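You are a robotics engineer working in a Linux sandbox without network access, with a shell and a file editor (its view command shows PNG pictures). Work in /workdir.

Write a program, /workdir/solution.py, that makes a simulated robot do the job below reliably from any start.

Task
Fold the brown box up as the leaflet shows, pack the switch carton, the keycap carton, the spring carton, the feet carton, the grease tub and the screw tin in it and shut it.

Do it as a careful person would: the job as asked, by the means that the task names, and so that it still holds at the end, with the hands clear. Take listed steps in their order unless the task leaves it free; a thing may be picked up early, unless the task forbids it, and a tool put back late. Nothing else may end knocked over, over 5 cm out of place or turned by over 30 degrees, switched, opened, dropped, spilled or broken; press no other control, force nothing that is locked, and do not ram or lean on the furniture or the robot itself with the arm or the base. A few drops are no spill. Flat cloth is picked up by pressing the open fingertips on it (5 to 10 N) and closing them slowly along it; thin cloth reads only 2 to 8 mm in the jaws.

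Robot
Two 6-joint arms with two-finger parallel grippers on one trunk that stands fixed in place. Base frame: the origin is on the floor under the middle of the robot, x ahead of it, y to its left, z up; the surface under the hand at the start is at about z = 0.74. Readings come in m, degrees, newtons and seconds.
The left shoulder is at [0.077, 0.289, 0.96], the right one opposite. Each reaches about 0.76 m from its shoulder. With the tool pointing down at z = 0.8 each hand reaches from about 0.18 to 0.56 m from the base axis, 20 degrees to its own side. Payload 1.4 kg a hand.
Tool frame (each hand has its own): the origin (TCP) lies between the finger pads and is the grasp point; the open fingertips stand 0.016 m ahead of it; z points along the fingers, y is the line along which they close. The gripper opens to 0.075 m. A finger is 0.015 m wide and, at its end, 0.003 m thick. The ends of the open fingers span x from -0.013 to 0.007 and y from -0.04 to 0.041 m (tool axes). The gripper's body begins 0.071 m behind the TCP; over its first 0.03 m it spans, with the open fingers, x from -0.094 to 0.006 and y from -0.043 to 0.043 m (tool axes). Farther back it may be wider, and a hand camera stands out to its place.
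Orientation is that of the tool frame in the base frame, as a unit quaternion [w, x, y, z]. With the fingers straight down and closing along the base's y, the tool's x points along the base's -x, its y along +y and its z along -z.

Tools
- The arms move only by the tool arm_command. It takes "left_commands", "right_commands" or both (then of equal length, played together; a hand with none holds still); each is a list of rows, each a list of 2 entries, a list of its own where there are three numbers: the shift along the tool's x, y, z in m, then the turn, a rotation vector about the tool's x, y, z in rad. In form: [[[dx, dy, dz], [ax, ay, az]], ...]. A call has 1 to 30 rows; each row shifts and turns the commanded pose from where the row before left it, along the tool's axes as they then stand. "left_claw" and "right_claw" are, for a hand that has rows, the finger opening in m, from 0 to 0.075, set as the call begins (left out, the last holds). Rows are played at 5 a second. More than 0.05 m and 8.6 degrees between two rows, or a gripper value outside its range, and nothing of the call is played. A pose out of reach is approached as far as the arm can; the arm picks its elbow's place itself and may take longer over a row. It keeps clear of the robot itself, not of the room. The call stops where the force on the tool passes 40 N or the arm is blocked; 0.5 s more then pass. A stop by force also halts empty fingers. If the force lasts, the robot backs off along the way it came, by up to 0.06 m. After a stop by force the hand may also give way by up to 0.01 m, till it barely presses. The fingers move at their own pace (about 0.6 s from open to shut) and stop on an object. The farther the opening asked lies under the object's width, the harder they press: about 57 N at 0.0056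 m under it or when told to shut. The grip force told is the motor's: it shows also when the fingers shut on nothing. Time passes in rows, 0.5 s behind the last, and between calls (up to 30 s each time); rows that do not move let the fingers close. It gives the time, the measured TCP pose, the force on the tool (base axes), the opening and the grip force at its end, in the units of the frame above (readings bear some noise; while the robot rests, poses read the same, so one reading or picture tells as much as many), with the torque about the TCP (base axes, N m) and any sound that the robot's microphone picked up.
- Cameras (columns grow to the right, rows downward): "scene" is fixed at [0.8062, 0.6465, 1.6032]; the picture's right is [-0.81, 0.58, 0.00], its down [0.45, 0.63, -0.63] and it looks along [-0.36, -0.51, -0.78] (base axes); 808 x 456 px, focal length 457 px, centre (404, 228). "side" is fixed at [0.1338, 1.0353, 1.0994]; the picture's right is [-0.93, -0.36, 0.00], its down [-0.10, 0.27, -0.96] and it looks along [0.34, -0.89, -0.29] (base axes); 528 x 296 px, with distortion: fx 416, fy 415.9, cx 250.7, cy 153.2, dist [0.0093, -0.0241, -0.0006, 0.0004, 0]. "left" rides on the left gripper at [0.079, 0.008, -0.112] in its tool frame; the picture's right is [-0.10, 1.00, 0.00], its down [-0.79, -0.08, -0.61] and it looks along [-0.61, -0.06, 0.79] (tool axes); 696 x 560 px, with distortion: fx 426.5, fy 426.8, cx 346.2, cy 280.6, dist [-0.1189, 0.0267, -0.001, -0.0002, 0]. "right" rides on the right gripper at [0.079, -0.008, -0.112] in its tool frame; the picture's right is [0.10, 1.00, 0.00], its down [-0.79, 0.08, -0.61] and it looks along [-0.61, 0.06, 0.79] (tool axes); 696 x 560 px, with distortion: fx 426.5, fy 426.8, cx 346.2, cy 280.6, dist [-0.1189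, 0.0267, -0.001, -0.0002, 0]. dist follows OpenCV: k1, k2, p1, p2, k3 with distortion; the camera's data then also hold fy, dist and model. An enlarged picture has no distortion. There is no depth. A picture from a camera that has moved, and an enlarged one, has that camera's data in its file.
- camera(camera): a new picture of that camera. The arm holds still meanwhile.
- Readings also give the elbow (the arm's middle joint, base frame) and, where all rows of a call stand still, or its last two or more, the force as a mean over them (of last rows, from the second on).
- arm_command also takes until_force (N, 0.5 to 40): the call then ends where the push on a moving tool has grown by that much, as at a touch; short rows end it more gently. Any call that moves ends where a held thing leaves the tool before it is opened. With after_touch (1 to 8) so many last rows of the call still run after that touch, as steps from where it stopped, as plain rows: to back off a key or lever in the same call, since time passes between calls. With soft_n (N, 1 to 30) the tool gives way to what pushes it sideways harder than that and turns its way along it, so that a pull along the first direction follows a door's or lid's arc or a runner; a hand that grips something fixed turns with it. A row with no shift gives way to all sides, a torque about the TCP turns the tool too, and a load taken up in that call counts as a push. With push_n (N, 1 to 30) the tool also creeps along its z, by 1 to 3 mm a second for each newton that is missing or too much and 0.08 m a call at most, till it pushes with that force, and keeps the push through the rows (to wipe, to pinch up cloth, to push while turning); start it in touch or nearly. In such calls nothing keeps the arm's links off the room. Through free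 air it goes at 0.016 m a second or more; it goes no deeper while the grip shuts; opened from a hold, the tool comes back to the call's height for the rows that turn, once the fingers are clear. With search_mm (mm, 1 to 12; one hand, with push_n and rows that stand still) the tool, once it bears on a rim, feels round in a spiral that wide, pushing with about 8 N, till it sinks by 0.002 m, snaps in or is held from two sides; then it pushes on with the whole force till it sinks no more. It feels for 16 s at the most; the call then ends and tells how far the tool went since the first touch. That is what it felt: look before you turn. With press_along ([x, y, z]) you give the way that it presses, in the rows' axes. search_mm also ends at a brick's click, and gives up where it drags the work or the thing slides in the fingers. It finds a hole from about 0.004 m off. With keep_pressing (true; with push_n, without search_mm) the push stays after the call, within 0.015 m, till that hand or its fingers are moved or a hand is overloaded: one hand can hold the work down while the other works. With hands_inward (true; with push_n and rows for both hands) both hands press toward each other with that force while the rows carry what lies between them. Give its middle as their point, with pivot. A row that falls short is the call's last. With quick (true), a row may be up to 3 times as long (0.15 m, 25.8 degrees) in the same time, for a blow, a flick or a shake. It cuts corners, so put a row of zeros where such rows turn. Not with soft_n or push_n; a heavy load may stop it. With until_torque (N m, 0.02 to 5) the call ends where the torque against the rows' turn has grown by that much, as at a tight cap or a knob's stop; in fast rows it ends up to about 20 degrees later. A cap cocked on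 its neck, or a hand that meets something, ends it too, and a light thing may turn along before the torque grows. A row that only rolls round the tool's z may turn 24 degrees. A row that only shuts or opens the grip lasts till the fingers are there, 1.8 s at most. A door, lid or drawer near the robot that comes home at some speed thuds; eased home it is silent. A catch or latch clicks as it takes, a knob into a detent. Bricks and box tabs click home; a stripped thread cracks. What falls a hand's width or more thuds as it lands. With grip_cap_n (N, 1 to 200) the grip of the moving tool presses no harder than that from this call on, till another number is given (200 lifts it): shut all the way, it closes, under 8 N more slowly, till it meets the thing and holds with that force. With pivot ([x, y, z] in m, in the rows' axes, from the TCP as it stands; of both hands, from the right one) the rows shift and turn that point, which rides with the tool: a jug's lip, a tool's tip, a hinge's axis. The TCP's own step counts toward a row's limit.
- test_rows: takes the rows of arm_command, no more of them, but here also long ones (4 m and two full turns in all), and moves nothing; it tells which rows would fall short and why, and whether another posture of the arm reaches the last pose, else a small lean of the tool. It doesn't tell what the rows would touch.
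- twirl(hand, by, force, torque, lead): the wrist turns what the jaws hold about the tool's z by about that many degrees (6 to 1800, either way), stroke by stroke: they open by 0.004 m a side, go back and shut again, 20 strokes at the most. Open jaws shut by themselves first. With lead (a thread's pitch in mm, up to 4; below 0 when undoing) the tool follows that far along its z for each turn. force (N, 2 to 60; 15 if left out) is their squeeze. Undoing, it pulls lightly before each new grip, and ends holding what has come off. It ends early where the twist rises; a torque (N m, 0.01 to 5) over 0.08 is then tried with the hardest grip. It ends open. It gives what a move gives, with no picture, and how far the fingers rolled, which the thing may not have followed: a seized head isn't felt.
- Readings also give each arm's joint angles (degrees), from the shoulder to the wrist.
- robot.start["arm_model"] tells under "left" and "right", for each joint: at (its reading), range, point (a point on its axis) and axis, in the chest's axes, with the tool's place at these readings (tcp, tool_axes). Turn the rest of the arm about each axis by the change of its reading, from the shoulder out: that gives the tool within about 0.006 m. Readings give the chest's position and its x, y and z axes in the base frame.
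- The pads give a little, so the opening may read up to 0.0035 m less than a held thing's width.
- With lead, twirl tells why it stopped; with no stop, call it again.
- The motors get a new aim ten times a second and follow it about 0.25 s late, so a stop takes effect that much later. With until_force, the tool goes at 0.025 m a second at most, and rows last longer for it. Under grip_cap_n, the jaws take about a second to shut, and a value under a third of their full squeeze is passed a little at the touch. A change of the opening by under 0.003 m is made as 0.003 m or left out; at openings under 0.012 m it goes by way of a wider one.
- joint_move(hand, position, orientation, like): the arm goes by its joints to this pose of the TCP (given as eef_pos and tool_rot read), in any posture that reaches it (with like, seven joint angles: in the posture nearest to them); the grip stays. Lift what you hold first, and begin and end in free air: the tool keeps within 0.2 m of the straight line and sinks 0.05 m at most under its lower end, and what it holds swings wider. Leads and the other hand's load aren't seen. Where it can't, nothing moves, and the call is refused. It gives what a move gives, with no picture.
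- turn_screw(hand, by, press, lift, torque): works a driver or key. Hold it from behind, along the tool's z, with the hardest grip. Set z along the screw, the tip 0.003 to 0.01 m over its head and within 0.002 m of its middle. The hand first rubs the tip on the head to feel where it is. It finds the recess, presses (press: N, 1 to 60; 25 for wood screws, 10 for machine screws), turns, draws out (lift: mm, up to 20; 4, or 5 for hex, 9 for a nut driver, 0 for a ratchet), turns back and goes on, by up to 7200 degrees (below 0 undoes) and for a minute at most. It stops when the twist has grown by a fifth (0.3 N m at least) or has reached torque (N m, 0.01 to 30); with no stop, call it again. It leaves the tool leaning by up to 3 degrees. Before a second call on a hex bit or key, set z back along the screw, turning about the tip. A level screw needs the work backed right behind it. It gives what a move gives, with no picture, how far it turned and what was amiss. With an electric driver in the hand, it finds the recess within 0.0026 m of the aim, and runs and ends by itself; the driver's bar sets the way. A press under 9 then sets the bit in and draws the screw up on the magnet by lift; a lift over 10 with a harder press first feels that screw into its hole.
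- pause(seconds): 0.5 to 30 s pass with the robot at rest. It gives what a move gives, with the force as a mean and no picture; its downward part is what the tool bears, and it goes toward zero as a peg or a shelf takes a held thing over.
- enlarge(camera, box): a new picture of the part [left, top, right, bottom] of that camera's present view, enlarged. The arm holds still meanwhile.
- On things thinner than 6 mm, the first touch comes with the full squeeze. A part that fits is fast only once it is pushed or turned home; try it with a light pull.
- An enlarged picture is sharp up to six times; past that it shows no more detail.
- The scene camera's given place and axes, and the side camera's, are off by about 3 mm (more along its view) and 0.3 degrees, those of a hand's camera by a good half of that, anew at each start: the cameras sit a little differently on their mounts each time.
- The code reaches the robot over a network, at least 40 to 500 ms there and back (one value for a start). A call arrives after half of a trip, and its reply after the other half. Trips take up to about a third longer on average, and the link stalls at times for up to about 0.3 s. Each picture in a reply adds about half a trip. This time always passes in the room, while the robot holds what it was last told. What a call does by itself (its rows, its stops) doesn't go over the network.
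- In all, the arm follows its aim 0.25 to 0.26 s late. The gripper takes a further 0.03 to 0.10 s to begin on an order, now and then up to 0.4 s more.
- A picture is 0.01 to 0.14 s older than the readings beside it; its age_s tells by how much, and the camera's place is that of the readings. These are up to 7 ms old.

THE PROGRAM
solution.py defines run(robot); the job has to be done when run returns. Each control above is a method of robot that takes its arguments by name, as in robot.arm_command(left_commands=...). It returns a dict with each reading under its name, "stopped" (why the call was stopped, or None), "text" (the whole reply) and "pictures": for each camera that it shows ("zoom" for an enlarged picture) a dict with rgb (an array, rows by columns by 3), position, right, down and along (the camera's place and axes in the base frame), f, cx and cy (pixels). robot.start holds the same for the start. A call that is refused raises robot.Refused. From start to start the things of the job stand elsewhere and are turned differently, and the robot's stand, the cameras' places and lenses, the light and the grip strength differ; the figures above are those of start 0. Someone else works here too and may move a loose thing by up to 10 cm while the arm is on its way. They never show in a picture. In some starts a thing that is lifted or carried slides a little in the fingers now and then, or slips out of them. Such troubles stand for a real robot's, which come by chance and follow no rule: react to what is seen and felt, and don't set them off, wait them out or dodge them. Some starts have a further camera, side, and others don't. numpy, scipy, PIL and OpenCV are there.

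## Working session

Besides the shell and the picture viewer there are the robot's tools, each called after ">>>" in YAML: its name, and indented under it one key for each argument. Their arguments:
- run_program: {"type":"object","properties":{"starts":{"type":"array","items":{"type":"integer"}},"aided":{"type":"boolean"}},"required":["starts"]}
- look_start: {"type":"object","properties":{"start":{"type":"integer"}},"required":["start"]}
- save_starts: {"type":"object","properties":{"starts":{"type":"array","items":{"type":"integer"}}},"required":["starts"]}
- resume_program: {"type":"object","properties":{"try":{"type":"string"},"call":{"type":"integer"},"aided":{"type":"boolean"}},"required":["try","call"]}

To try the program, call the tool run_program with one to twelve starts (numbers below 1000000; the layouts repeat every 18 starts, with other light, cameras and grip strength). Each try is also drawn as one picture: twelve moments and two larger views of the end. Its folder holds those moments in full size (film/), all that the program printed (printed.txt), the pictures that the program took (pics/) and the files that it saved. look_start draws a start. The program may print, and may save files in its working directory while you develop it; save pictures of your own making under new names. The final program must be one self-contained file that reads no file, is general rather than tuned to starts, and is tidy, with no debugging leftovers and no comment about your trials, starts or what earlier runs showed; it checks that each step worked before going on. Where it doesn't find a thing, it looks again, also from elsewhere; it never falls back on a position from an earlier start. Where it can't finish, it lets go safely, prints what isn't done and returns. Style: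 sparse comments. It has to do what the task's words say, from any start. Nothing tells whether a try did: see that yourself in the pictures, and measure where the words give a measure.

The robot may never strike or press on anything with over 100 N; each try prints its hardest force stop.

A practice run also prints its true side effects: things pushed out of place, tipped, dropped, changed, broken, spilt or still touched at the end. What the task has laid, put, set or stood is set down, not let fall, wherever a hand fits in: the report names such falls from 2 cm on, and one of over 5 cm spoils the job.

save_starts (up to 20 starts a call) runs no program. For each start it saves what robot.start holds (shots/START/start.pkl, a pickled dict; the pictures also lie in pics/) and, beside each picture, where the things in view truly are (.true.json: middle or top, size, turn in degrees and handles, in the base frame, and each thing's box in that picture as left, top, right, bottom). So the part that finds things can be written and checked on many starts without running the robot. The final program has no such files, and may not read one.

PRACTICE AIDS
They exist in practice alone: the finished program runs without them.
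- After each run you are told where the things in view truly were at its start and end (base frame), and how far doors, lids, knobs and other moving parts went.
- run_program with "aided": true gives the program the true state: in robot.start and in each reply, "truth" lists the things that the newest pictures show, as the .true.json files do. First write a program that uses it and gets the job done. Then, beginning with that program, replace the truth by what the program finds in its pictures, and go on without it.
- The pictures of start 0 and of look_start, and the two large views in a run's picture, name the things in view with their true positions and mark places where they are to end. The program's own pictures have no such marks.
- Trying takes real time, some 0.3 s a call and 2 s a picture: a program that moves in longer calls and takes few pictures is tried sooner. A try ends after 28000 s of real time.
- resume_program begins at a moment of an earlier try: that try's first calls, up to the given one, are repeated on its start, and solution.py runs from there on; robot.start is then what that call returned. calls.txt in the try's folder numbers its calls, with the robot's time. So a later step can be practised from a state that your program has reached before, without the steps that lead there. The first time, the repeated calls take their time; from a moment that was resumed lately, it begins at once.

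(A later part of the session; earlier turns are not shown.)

```bash
cd /workdir && ls && wc -l kin.py see.py things.py act.py job.py fold.py pack.py devvis.py dev.py && cat kin.py see.py
```

```text
__pycache__
act.py
cal.pkl
d.py
dev.py
devbase.py
devvis.py
dry.py
e1.py
e10.py
e11.py
e12.py
e13.py
e14.py
e15.py
e16.py
e17.py
e2.py
e3.py
e4.py
e5.py
e6.py
e7.py
e8.py
e9.py
exp1.py
exp2.py
fold.py
job.py
kin.py
last.sh
lib.py
log.txt
mk.sh
pack.py
pics
runs
see.py
sheet0.png
sheet1.png
shots
solution.py
start0
t1.py
t10.py
t11.py
t12.py
t13.py
t14.py
t15.py
t16.py
t17.py
t18.py
t19.py
t2.py
t20.py
t21.py
t22.py
t23.py
t24.py
t25.py
t26.py
t3.py
t4.py
t5.py
t6.py
t7.py
t8.py
t9.py
things.py
tmp.png
v.py
vis.py
   130 kin.py
   449 see.py
   131 things.py
   289 act.py
   344 job.py
   488 fold.py
   162 pack.py
    39 devvis.py
   104 dev.py
  2136 total
import itertools
import math

import cv2
import numpy as np
from scipy.optimize import least_squares
from scipy.spatial import ConvexHull, cKDTree
from scipy.spatial.transform import Rotation as Rot

np.set_printoptions(precision=4, suppress=True, linewidth=160)
EX, EY, EZ = np.eye(3)
OTHER = {"left": "right", "right": "left"}


def unit(v):
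    v = np.asarray(v, float)
    return v / np.linalg.norm(v)


def rot(axis, degrees):
    return Rot.from_rotvec(unit(axis) * math.radians(degrees)).as_matrix()


def rotvec(R):
    return Rot.from_matrix(R).as_rotvec()


def from_quat(q):
    return Rot.from_quat([q[1], q[2], q[3], q[0]]).as_matrix()


def to_quat(R):
    x, y, z, w = Rot.from_matrix(R).as_quat()
    return [float(w), float(x), float(y), float(z)]


def pose(p, R=None):
    T = np.eye(4)
    T[:3, 3] = p
    if R is not None:
        T[:3, :3] = R
    return T


def inv(T):
    return pose(-T[:3, :3].T @ T[:3, 3], T[:3, :3].T)


def apply(T, p):
    return np.asarray(p, float) @ T[:3, :3].T + T[:3, 3]


def frame(z, y):
    z = unit(z)
    y = unit(np.asarray(y, float) - np.dot(y, z) * z)
    return np.column_stack([np.cross(y, z), y, z])


def turn_about(point, axis, angle):
    k = np.array([[0, -axis[2], axis[1]], [axis[2], 0, -axis[0]], [-axis[1], axis[0], 0]])
    R = np.eye(3) + math.sin(angle) * k + (1 - math.cos(angle)) * k @ k
    return pose(point - R @ point, R)


class Chain:
    """One arm's kinematics, in the base frame."""

    def __init__(self, model, chest):
        use = [0, 1, 3, 4, 5, 6]
        self.at = np.radians(model["at"])[use]
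        self.limits = np.radians(model["range"])[use]
        self.points = apply(chest, np.array(model["point"])[use])
        self.axes = np.array([unit(chest[:3, :3] @ model["axis"][j]) for j in use])
        self.tool = chest @ pose(model["tcp"], Rot.from_matrix(np.array(model["tool_axes"]).T).as_matrix())
        square = np.radians([0, 0, 90, 0, 90, 0])
        links = self.links(square)
        p = [apply(T, point) for T, point in zip(links, self.points)]
        self.signs = np.sign([links[j][:3, :3] @ self.axes[j] @ e for j, e in ((0, EZ), (4, EZ), (5, EX))])
        self.square = self.forward(square)
        self.wrist = apply(inv(self.square), [p[4][0], p[5][1], p[5][2]])
        self.knee = apply(inv(links[2]), [p[2][0], p[3][1], p[3][2]])
        self.motor = apply(inv(links[3]), apply(self.square, self.wrist) + 0.065 * EZ)
        self.bones = [complex(*d[[2, 0]]) for d in (p[1] - p[0], p[2] - p[1], p[3] - p[2], (p[4] - p[3]) * EX)]

    def links(self, q):
        T, out = np.eye(4), []
        for point, axis, angle in zip(self.points, self.axes, q - self.at):
            T = T @ turn_about(point, axis, angle)
            out.append(T)
        return out

    def forward(self, q):
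        return self.links(q)[-1] @ self.tool

    def jacobian(self, q):
        links = self.links(q)
        T = links[-1] @ self.tool
        J = np.zeros((6, 6))
        for j, L in enumerate(links):
            axis = L[:3, :3] @ self.axes[j]
            J[:3, j] = np.cross(axis, T[:3, 3] - apply(L, self.points[j]))
            J[3:, j] = axis
        return T, J

    def guess(self, goal):
        """The joints for a tool pose, their ranges aside; out of reach, the elbow comes out straight."""
        d = apply(goal, self.wrist) - self.points[0]
        heading = math.atan2(d[1], d[0])
        R = turn_about(0 * EZ, EZ, -heading)[:3, :3] @ goal[:3, :3]
        aside, pitch = math.asin(np.clip(R[1, 2], -1, 1)), math.atan2(-R[2, 2], R[0, 2])
        pitch += 2 * math.pi * (pitch < -math.pi / 2)
        roll = (turn_about(0 * EZ, EY, pitch) @ turn_about(0 * EZ, EZ, aside))[:3, :3].T @ R @ self.square[:3, :3].T
        neck, upper, fore, hand = self.bones
        span = complex(d[2], math.hypot(d[0], d[1])) - neck - hand * np.exp(1j * pitch)
        cosine = (abs(span) ** 2 - abs(upper) ** 2 - abs(fore) ** 2) / (2 * abs(upper * fore))
        elbow = math.acos(np.clip(cosine, -1, 1)) - np.angle(fore / upper)
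        shoulder = np.angle(span / (upper + fore * np.exp(1j * elbow)))
        first, fifth, sixth = self.signs * [heading, aside, math.atan2(roll[2, 1], roll[1, 1])]
        return np.array([first, shoulder, elbow + math.pi / 2, pitch - shoulder - elbow, fifth + math.pi / 2, sixth])

    def solve(self, goal, q):
        w = np.array([1, 1, 1, 0.2, 0.2, 0.2])
        for _ in range(8):
            T, J = self.jacobian(q)
            e = w * np.r_[goal[:3, 3] - T[:3, 3], rotvec(goal[:3, :3] @ T[:3, :3].T)]
            if np.linalg.norm(e) < 2e-5:
                break
            J = w[:, None] * J
            q = q + np.clip(np.linalg.solve(J.T @ J + 1e-5 * np.eye(6), J.T @ e), -0.1, 0.1)
        return q


# ---------------------------------------------------------------- the box

TABLE = 0.74
CARD = 0.003


def _blank():
    """Panels as name: (parent, hinge point, hinge axis, outline); flat, in mm.

    x runs from the near side to the far side, y from the front wall to the lid."""
    def mirrored(half):
        return half + [(-x, y) for x, y in reversed(half)]

    panels = {
        "base": (None, (0, 0), (1, 0), mirrored([(101.5, -81.5), (101.5, 81.5)])),
        "front": ("base", (0, -81.5), (-1, 0), mirrored([(102.5, -134.5), (102.5, -81.5)])),
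        "rim": ("front", (0, -134.5), (-1, 0), mirrored([(98.7, -141.5), (98.7, -134.5)])),
        "inner": ("rim", (0, -141.5), (-1, 0), mirrored([(96, -192.7), (98.7, -141.5)])),
        "back": ("base", (0, 81.5), (1, 0), mirrored([(101.5, 81.5), (101.5, 134.5)])),
        "lid": ("back", (0, 134.5), (1, 0), mirrored([(97, 134.5), (97, 287.7)])),
        "tuck": ("lid", (0, 287.7), (1, 0), mirrored([(91.5, 287.7), (81, 331)])),
    }
    for name, s in (("near", -1), ("far", 1)):
        def side(points):
            return [(s * x, y) for x, y in points][::s]

        ear = [(104.5, 78), (153, 78), (153, 119), (143, 138), (104.5, 138)]
        panels[name] = ("base", (s * 101.5, 0), (0, -s), side([(101.5, -78), (154.5, -78), (154.5, 78), (101.5, 78)]))
        panels[name + " front ear"] = (name, (0, -78), (-1, 0), side([(x, -y) for x, y in reversed(ear)]))
        panels[name + " back ear"] = (name, (0, 78), (1, 0), side(ear))
        panels[name + " wing"] = ("lid", (s * 97, 0), (0, -s), side(
            [(97, 141), (107, 143), (115, 149), (129, 167), (142.3, 191.5), (142.3, 263), (97, 281)]))
    return {name: (parent, np.r_[point, 0] / 1000, np.r_[axis, 0.0], np.c_[outline, np.zeros(len(outline))] / 1000)
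            for name, (parent, point, axis, outline) in panels.items()}


PANELS = _blank()
NAMES = list(PANELS)
SLOTS = [np.array([(s * 0.0375, -0.0736, 0), (s * 0.074, -0.0736, 0), (s * 0.074, -0.078, 0), (s * 0.0375, -0.078, 0)])[::s]
         for s in (1, -1)]
PLACE = ("x", "y", "yaw", "z", "roll", "pitch")


class Box(dict):
    """Where the base lies (m, degrees) and how far each crease is folded (degrees)."""

    def __init__(self, *args, **values):
        super().__init__({key: 0.0 for key in PLACE + tuple(NAMES[1:])})
        self.update(*args, **values)

    def but(self, *args, **values):
        other = Box(self)
        other.update(*args, **values)
        return other

    @property
    def frame(self):
        R = Rot.from_euler("ZYX", [self["yaw"], self["pitch"], self["roll"]], degrees=True).as_matrix()
        return pose([self["x"], self["y"], TABLE + CARD / 2 + self["z"]], R)

    def panels(self):
        out = {"base": self.frame}
        for name in NAMES[1:]:
            parent, point, axis, _ = PANELS[name]
            out[name] = out[parent] @ turn_about(point, axis, math.radians(self[name]))
        return out


def _free_edges(step=0.006):
    """Samples of the cut edges: panel index, point, direction (the card lies to its left)."""
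    index, points, directions = [], [], []
    loops = [(i, PANELS[name][3]) for i, name in enumerate(NAMES)] + [(0, slot) for slot in SLOTS]
    for k, (i, loop) in enumerate(loops):
        for a, b in zip(loop, np.roll(loop, -1, 0)):
            length = np.linalg.norm(b - a)
            d = (b - a) / length
            n = int(length / step)
            for p in a + np.outer((np.arange(n) + 0.5) / max(n, 1), b - a):
                beyond = p + 0.0005 * np.cross(d, EZ)
                if k < len(NAMES) and any(_within(PANELS[m][3], beyond[None])[0] for m in NAMES):
                    continue
                index.append(i), points.append(p), directions.append(d)
    return np.array(index), np.array(points), np.array(directions)


def _within(outline, points, margin=0.0):
    edge = np.roll(outline, -1, 0) - outline
    normal = np.c_[-edge[:, 1], edge[:, 0]] / np.linalg.norm(edge, axis=1)[:, None]
    return (points[:, :2] @ normal.T - (outline[:, :2] * normal).sum(1) > margin).all(1)


EDGE_PANEL, EDGE_POINT, EDGE_ALONG = _free_edges()


# ---------------------------------------------------------------- pictures

class View:
    """A picture with its camera; T is the camera's frame (right, down, along)."""

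    def __init__(self, picture, T=None):
        self.rgb = picture["rgb"]
        axes = np.column_stack([picture[k] for k in ("right", "down", "along")])
        self.told = pose(picture["position"], Rot.from_matrix(axes).as_matrix())
        self.T = self.told if T is None else T
        self.f = np.array([picture["f"], picture.get("fy", picture["f"])])
        self.centre = np.array([picture["cx"], picture["cy"]]) - 0.5
        self.dist = picture.get("dist")
        self.size = np.array(self.rgb.shape[1::-1])
        self.light = cv2.GaussianBlur(np.log(self.rgb.astype(np.float32) + 12), (0, 0), 0.7)
        self.hidden = np.zeros(self.rgb.shape[:2], np.uint8)

    def pixels(self, points, T=None):
        T = self.T if T is None else T
        d = (np.asarray(points, float) - T[:3, 3]) @ T[:3, :3]
        z = np.maximum(d[..., 2], 1e-3)
        x, y = d[..., 0] / z, d[..., 1] / z
        if self.dist is not None:
            k1, k2, p1, p2, k3 = self.dist
            r2 = np.minimum(x * x + y * y, 2.0)
            s = 1 + r2 * (k1 + r2 * (k2 + r2 * k3))
            x, y = x * s + 2 * p1 * x * y + p2 * (r2 + 2 * x * x), y * s + p1 * (r2 + 2 * y * y) + 2 * p2 * x * y
        return np.stack([x, y], -1) * self.f + self.centre

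    def sample(self, image, uv):
        uv = np.asarray(uv, np.float32)
        grid = uv.reshape(len(uv), -1, 2)
        out = cv2.remap(image, grid, None, cv2.INTER_LINEAR, borderMode=cv2.BORDER_REPLICATE)
        return out.reshape(uv.shape[:-1] + image.shape[2:])

    def shows(self, uv, margin=3):
        inside = ((uv > margin) & (uv < self.size - 1 - margin)).all(-1)
        ij = np.clip(np.nan_to_num(uv), 0, self.size - 1).astype(int)
        return inside & (self.hidden[ij[..., 1], ij[..., 0]] == 0)

    def hide(self, solids):
        for corners in solids:
            depth = (corners - self.T[:3, 3]) @ self.T[:3, 2]
            if depth.min() > 0.015:
                uv = np.clip(self.pixels(corners), -3000, 3000).astype(np.int32)
                cv2.fillConvexPoly(self.hidden, cv2.convexHull(uv), 1)


def block(x, y, z):
    return np.array([(a, b, c) for a in x for b in y for c in z], float)


def hand_solids(opening, grow=0.0):
    """Convex parts of a hand, in its tool frame."""
    g, half = grow, opening / 2
    parts = [block((-0.094 - g, 0.008 + g), (-0.048 - g, 0.048 + g), (-0.1, -0.069 + 2 * g)),
             block((-0.076 - g, -0.012 + g), (-0.032 - g, 0.032 + g), (-0.21, -0.1))]
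    for s in (-1, 1):
        tip, waist, root = (block((x - g, 0.007 + g), (s * (half - g), s * (half + thick + g)), (z,)) for x, thick, z in (
            (-0.009, 0.003, 0.016 + g), (-0.032, 0.008, -0.012), (-0.072, 0.026, -0.052)))
        heel = block((-0.094 - g, 0.007 + g), (s * (half - g), s * (half + 0.03 + g)), (-0.05, -0.075))
        parts += [np.r_[tip, waist], np.r_[waist, root], heel]
    return parts


# ---------------------------------------------------------------- fitting the box to pictures

def edge_points(box):
    """The cut edges' middle line, direction and face normal in the room."""
    frames = np.array([T for T in map(box.panels().get, NAMES)])[EDGE_PANEL]
    R = frames[:, :3, :3]
    return (np.einsum("nij,nj->ni", R, EDGE_POINT) + frames[:, :3, 3],
            np.einsum("nij,nj->ni", R, EDGE_ALONG), R[:, :, 2])


def unblocked(box, eye, points, own):
    """Whether no other panel stands between the eye and each point."""
    clear = np.ones(len(points), bool)
    frames = box.panels()
    for i, name in enumerate(NAMES):
        T = inv(frames[name])
        e, p = apply(T, eye), apply(T, points)
        with np.errstate(divide="ignore", invalid="ignore"):
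            t = (e[2] - np.sign(e[2]) * CARD / 2) / (e[2] - p[:, 2])
        behind = (t > 0) & (t < 1) & (np.abs(p[:, 2] - np.sign(e[2]) * CARD / 2) > 0.0008) & (own != i)
        clear &= ~(behind & _within(PANELS[name][3], e + np.nan_to_num(t)[:, None] * (p - e), -0.0015))
    return clear


def seen_edges(view, box, T, panels=None):
    """The edges of the faces turned to the camera: index, side of the card, pixel, normal out of the face."""
    points, along, normal = edge_points(box)
    ray = T[:3, 3] - points
    facing = (ray * normal).sum(1) / np.linalg.norm(ray, axis=1)
    side = np.sign(facing)
    points = points + normal * side[:, None] * CARD / 2
    uv = view.pixels(points, T)
    tangent = view.pixels(points + 0.001 * along, T) - uv
    length = np.linalg.norm(tangent, axis=1)
    out = np.c_[-tangent[:, 1], tangent[:, 0]] * (side / np.maximum(length, 1e-6))[:, None]
    depth = -ray @ T[:3, 2]
    ok = (np.abs(facing) > 0.02) & (depth > 0.03) & (length * depth > 0.00025 * view.f[0]) & view.shows(uv)
    if panels is not None:
        ok &= np.isin(EDGE_PANEL, [NAMES.index(name) for name in panels])
    ok[ok] = unblocked(box, T[:3, 3], points[ok], EDGE_PANEL[ok])
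    return np.flatnonzero(ok), side[ok], uv[ok], out[ok]


def profiles(view, uv, out, reach):
    """Step in log brightness across each edge, at offsets -reach..reach pixels along its normal."""
    steps = np.arange(-reach - 1, reach + 1.01, 0.5)
    tangent = np.c_[-out[:, 1], out[:, 0]]
    grid = uv[:, None, None] + steps[None, :, None, None] * out[:, None, None] \
        + np.array([-2.0, 0, 2.0])[None, None, :, None] * tangent[:, None, None]
    light = view.sample(view.light, grid).mean(2)
    return steps[2:-2], light[:, :-4] - light[:, 4:]


def nudge(T, d, about):
    """T moved by d[:3] and turned by the rotation vector d[3:] round a point."""
    R = Rot.from_rotvec(d[3:]).as_matrix()
    return pose(about + d[:3] - R @ about, R) @ T


def adjust(views, model, count, reaches, panels=None):
    """Fits count unknowns of spread 1 so that the box's edges meet those in the pictures.

    model(x) gives the box and each view's camera frame. Returns x and, per view and
    panel, how many edge samples were found and how many were in sight."""
    x = np.zeros(count)
    for reach in reaches:
        box, cameras = model(x)
        matches = []
        for view, T in zip(views, cameras):
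            index, side, uv, out = seen_edges(view, box, T, panels)
            shift, weight = find_steps(view, uv, out, reach, lambda step: np.maximum(step, -0.6 * step))
            matches.append((index, side, uv + shift[:, None] * out, out, weight))

        def misses(x):
            box, cameras = model(x)
            points, _, normal = edge_points(box)
            return np.concatenate([
                ((view.pixels(points[index] + normal[index] * side[:, None] * CARD / 2, T) - uv) * out).sum(1)
                for view, T, (index, side, uv, out, _) in zip(views, cameras, matches)])

        x = robust_step(misses, x, np.concatenate([m[4] for m in matches]), reach)
    miss = np.split(np.abs(misses(x)), np.cumsum([len(m[0]) for m in matches])[:-1])
    report = np.array([[np.bincount(EDGE_PANEL[m[0]], w, len(NAMES)) for w in ((d < 1.3) * m[4], None)]
                       for m, d in zip(matches, miss)])
    for view, T in zip(views, model(x)[1]):
        view.T = T
    return x, report


def find_steps(view, uv, out, reach, strength_of):
    """How far along out the best brightness step lies from each pixel, and how clear it is."""
    if len(uv) == 0:
        return np.zeros(0), np.zeros(0)
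    offsets, step = profiles(view, uv, out, reach)
    strength = strength_of(step.mean(2))
    best = (np.minimum(strength, 0.25 + 0.2 * strength) * np.exp(-0.5 * (offsets / reach) ** 2)).argmax(1)
    best = np.clip(best, 1, len(offsets) - 2)
    a, b, c = (strength[np.arange(len(best)), best + k] for k in (-1, 0, 1))
    shift = offsets[best] + 0.5 * np.clip((a - c) / np.minimum(2 * (a - 2 * b + c), -1e-6), -1, 1)
    return shift, np.clip((b - 0.02) / 0.08, 0, 1) * (b >= 0.97 * np.maximum(a, c))


def robust_step(misses, x, weights, reach):
    miss = misses(x)
    J = np.column_stack([(misses(x + 1e-3 * e) - miss) / 1e-3 for e in np.eye(len(x))])
    dx = np.zeros(len(x))
    for width in np.geomspace(reach, max(0.25 * reach, 0.6), 6):
        w = weights / (1 + ((miss + J @ dx) / width) ** 2) ** 2 / (1 + width) ** 2
        dx = -np.linalg.solve(J.T @ (w[:, None] * J) + np.eye(len(x)), J.T @ (w * miss) + x)
    return x + dx


def fit(views, box, free, loose, reaches=(8, 5, 3, 2, 2), panels=None):
    """Fits the box's values named in free (name: spread) and the cameras.

    loose gives for each view None or (spread in m, spread in degrees, the point it turns about)."""
    keys = list(free)
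    movers = [i for i, spread in enumerate(loose) if spread is not None]
    scale = np.r_[[free[k] for k in keys],
                  [v for i in movers for v in [loose[i][0]] * 3 + [math.radians(loose[i][1])] * 3]]
    starts = [view.T for view in views]

    def model(x):
        v = x * scale
        cameras = list(starts)
        for n, i in enumerate(movers):
            cameras[i] = nudge(starts[i], v[len(keys) + 6 * n:][:6], loose[i][2])
        return box.but({k: box[k] + d for k, d in zip(keys, v)}), cameras

    x, report = adjust(views, model, len(scale), reaches, panels)
    return model(x)[0], report


def tally(report, names=NAMES):
    """How many of these panels' edge samples were found, and how many were in sight."""
    return report.reshape(-1, 2, len(NAMES))[:, :, [NAMES.index(n) for n in names]].sum((0, 2))


def share(report, names=NAMES):
    found, sought = tally(report, names)
    return found / max(sought, 1)


def merit(report):
    return report[:, 0].sum() - 0.45 * report[:, 1].sum()


def best_fit(views, boxes, free, loose, reaches, panels=None):
    """Of the fits begun at each of these boxes, the one whose edges show best; later ones must be clearly better."""
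    starts, best = [view.T for view in views], None
    for box in boxes:
        for view, T in zip(views, starts):
            view.T = T
        box, report = fit(views, box, free, loose, reaches, panels)
        if best is None or merit(report) > merit(best[1]) + 1.5:
            best = box, report, [view.T for view in views]
    for view, T in zip(views, best[2]):
        view.T = T
    return best[:2]


def offspring(name):
    return [other for other in NAMES if name in lineage(other)]


def fit_folds(views, box, free, loose):
    """Fits the box; a crease whose spread in free is 8 degrees or more is sought over three times that."""
    unsure = [name for name in NAMES if free.get(name, 0) >= 8]
    starts = [view.T for view in views]
    for i, name in enumerate(unsure):
        shown = [panel for panel in NAMES if not set(unsure[i + 1:]) & set(lineage(panel)) or panel in offspring(name)]
        turns = sorted(np.arange(-3, 3.1, 0.75) * free[name], key=abs)
        box = best_fit(views, [box.but({name: box[name] + by}) for by in turns],
                       {key: min(spread, 4) for key, spread in free.items() if key in PLACE or key in shown}, loose, (12, 7, 4, 2), shown)[0]
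        for view, T in zip(views, starts):
            view.T = T
    return fit(views, box, {key: min(spread, 4) for key, spread in free.items()}, loose, (12, 8, 5, 3, 2, 2))


def lineage(name):
    return [name] + lineage(PANELS[name][0]) if name else []


def edge_maps(view, blur, grey=None):
    """For 12 directions, how sharply the picture darkens that way."""
    grey = view.light.mean(2) if grey is None else grey
    gx, gy = (cv2.Sobel(grey, cv2.CV_32F, *d) / 4 for d in ((1, 0), (0, 1)))
    size = np.hypot(gx, gy) + 1e-6
    strong = np.clip((size - 0.03) / 0.12, 0, 1) * (view.hidden == 0)
    maps = []
    for a in np.radians(np.arange(0, 360, 30)):
        m = strong * np.clip(-(gx * math.cos(a) + gy * math.sin(a)) / size, 0, 1) ** 6
        k = 2 * int(blur) + 1
        maps.append(cv2.GaussianBlur(cv2.dilate(m.astype(np.float32), np.ones((k, k))), (0, 0), 0.5 + blur / 2))
    return np.array(maps)


def map_score(view, maps, uv, out):
    """Sum of the edge maps at pixels uv (..., n, 2) whose outward normals are out."""
    way = np.round(np.arctan2(out[..., 1], out[..., 0]) / math.radians(30)).astype(int) % 12
    ij = np.round(uv).astype(int)
    inside = ((ij >= 0) & (ij < view.size)).all(-1)
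    ij = np.clip(ij, 0, view.size - 1)
    return (maps[way, ij[..., 1], ij[..., 0]] * inside).sum(-1)


def seek_camera(view, box, pixels=60, degrees=6):
    """Turns the camera to where the box's edges best meet the picture's."""
    index, side, uv, out = seen_edges(view, box, view.T)
    if len(index) < 10:
        return
    points = edge_points(box)[0][index]
    maps = edge_maps(view, 3)
    step = 4 / view.f[0]
    pans = np.arange(-(pixels // 4), pixels // 4 + 1) * step
    best = (-1, None)
    for roll in np.radians(np.arange(-degrees, degrees + 0.1, 1.5)):
        def turned(a, b):
            return view.T @ pose([0, 0, 0], Rot.from_rotvec([a, b, roll]).as_matrix())
        base = view.pixels(points, turned(0, 0))
        da, db = ((view.pixels(points, turned(*d)) - base) / 0.02 for d in ((0.02, 0), (0, 0.02)))
        score = map_score(view, maps, base + pans[:, None, None, None] * da + pans[None, :, None, None] * db, out)
        i, j = np.unravel_index(score.argmax(), score.shape)
        if score[i, j] > best[0]:
            best = (score[i, j], turned(pans[i], pans[j]))
    view.T = best[1]


def seek_box(view, box, span=0.16, degrees=45):
    """The place near the given one at which the box's edges best meet the picture's."""
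    for step, turn, blur in ((0.007, 2.0, 2), (0.002, 0.6, 0)):
        maps = edge_maps(view, blur)
        shifts = np.arange(-span, span + 1e-6, step)
        shifts = np.array([(a, b, 0) for a in shifts for b in shifts])
        best = (-1, None)
        for yaw in box["yaw"] + np.arange(-degrees, degrees + 0.01, turn):
            turned = box.but(yaw=yaw)
            points, along, normal = edge_points(turned)
            side = np.sign(((view.T[:3, 3] - points) * normal).sum(1))
            points = points + normal * side[:, None] * CARD / 2
            keep = np.flatnonzero(unblocked(turned, view.T[:3, 3], points, EDGE_PANEL))[::2]
            points, along, side = points[keep], along[keep], side[keep]
            tangent = view.pixels(points + 0.001 * along) - view.pixels(points)
            out = np.c_[-tangent[:, 1], tangent[:, 0]] * side[:, None]
            score = map_score(view, maps, view.pixels(points + shifts[:, None]), out)
            if score.max() > best[0]:
                dx, dy, _ = shifts[score.argmax()]
                best = (score.max(), turned.but(x=box["x"] + dx, y=box["y"] + dy))
        box, span, degrees = best[1], 1.5 * step, 1.5 * turn
    return box


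def finger_outline(opening):
    """Samples of the fingers' outline as a hand camera sees it: point, direction, outward side."""
    points, along, sides = [], [], []
    outer = [(-50, 23), (-42, 19.8), (-32, 15.5), (-22, 11.4), (-14, 7.8), (-8, 6.4), (0, 5), (8, 3.6), (14, 2.5)]
    inner = [(14, -5.1), (8, -10.4), (0, -17.5), (-8, -23), (-16, -28.7), (-24, -33.5), (-32, -38.6)]
    half = opening * 500
    for s in (-1, 1):
        for line in ([(6.5, s * (half + t), z) for z, t in outer], [(x, s * half, z) for z, x in inner],
                     [(4, s * half, 14.3), (-4.1, s * half, 14.3)], [(6.5, s * (half + 2.2), 14.3), (6.5, s * (half + 0.8), 14.3)]):
            line = np.array(line) / 1000
            for a, b in zip(line[:-1], line[1:]):
                for u in (0.25, 0.75):
                    points.append(a + u * (b - a)), along.append(unit(b - a)), sides.append(s)
    return np.array(points), np.array(along), np.array(sides)


def fit_mount(views, mount, opening):
    """The hand camera's true frame in the tool's, from where its pictures show the open fingers."""
    points, along, sides = finger_outline(opening)

    def camera(x):
        return nudge(mount, np.r_[x[:3] * 0.0018, x[3:] * 0.002], mount[:3, 3])

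    x = np.zeros(6)
    for reach in (14, 10, 6, 4, 2, 2):
        uv = views[0].pixels(points, camera(x))
        tangent = views[0].pixels(points + 0.001 * along, camera(x)) - uv
        out = np.c_[-tangent[:, 1], tangent[:, 0]] * (sides / np.linalg.norm(tangent, axis=1))[:, None]
        found = [find_steps(view, uv, out, reach, lambda step: -step - 0.06) for view in views]

        def misses(x):
            moved = ((views[0].pixels(points, camera(x)) - uv) * out).sum(1)
            return np.concatenate([moved - shift for shift, _ in found])

        x = robust_step(misses, x, 4 * np.concatenate([weight for _, weight in found]) / len(views), 2 * reach)
    return camera(x)
```

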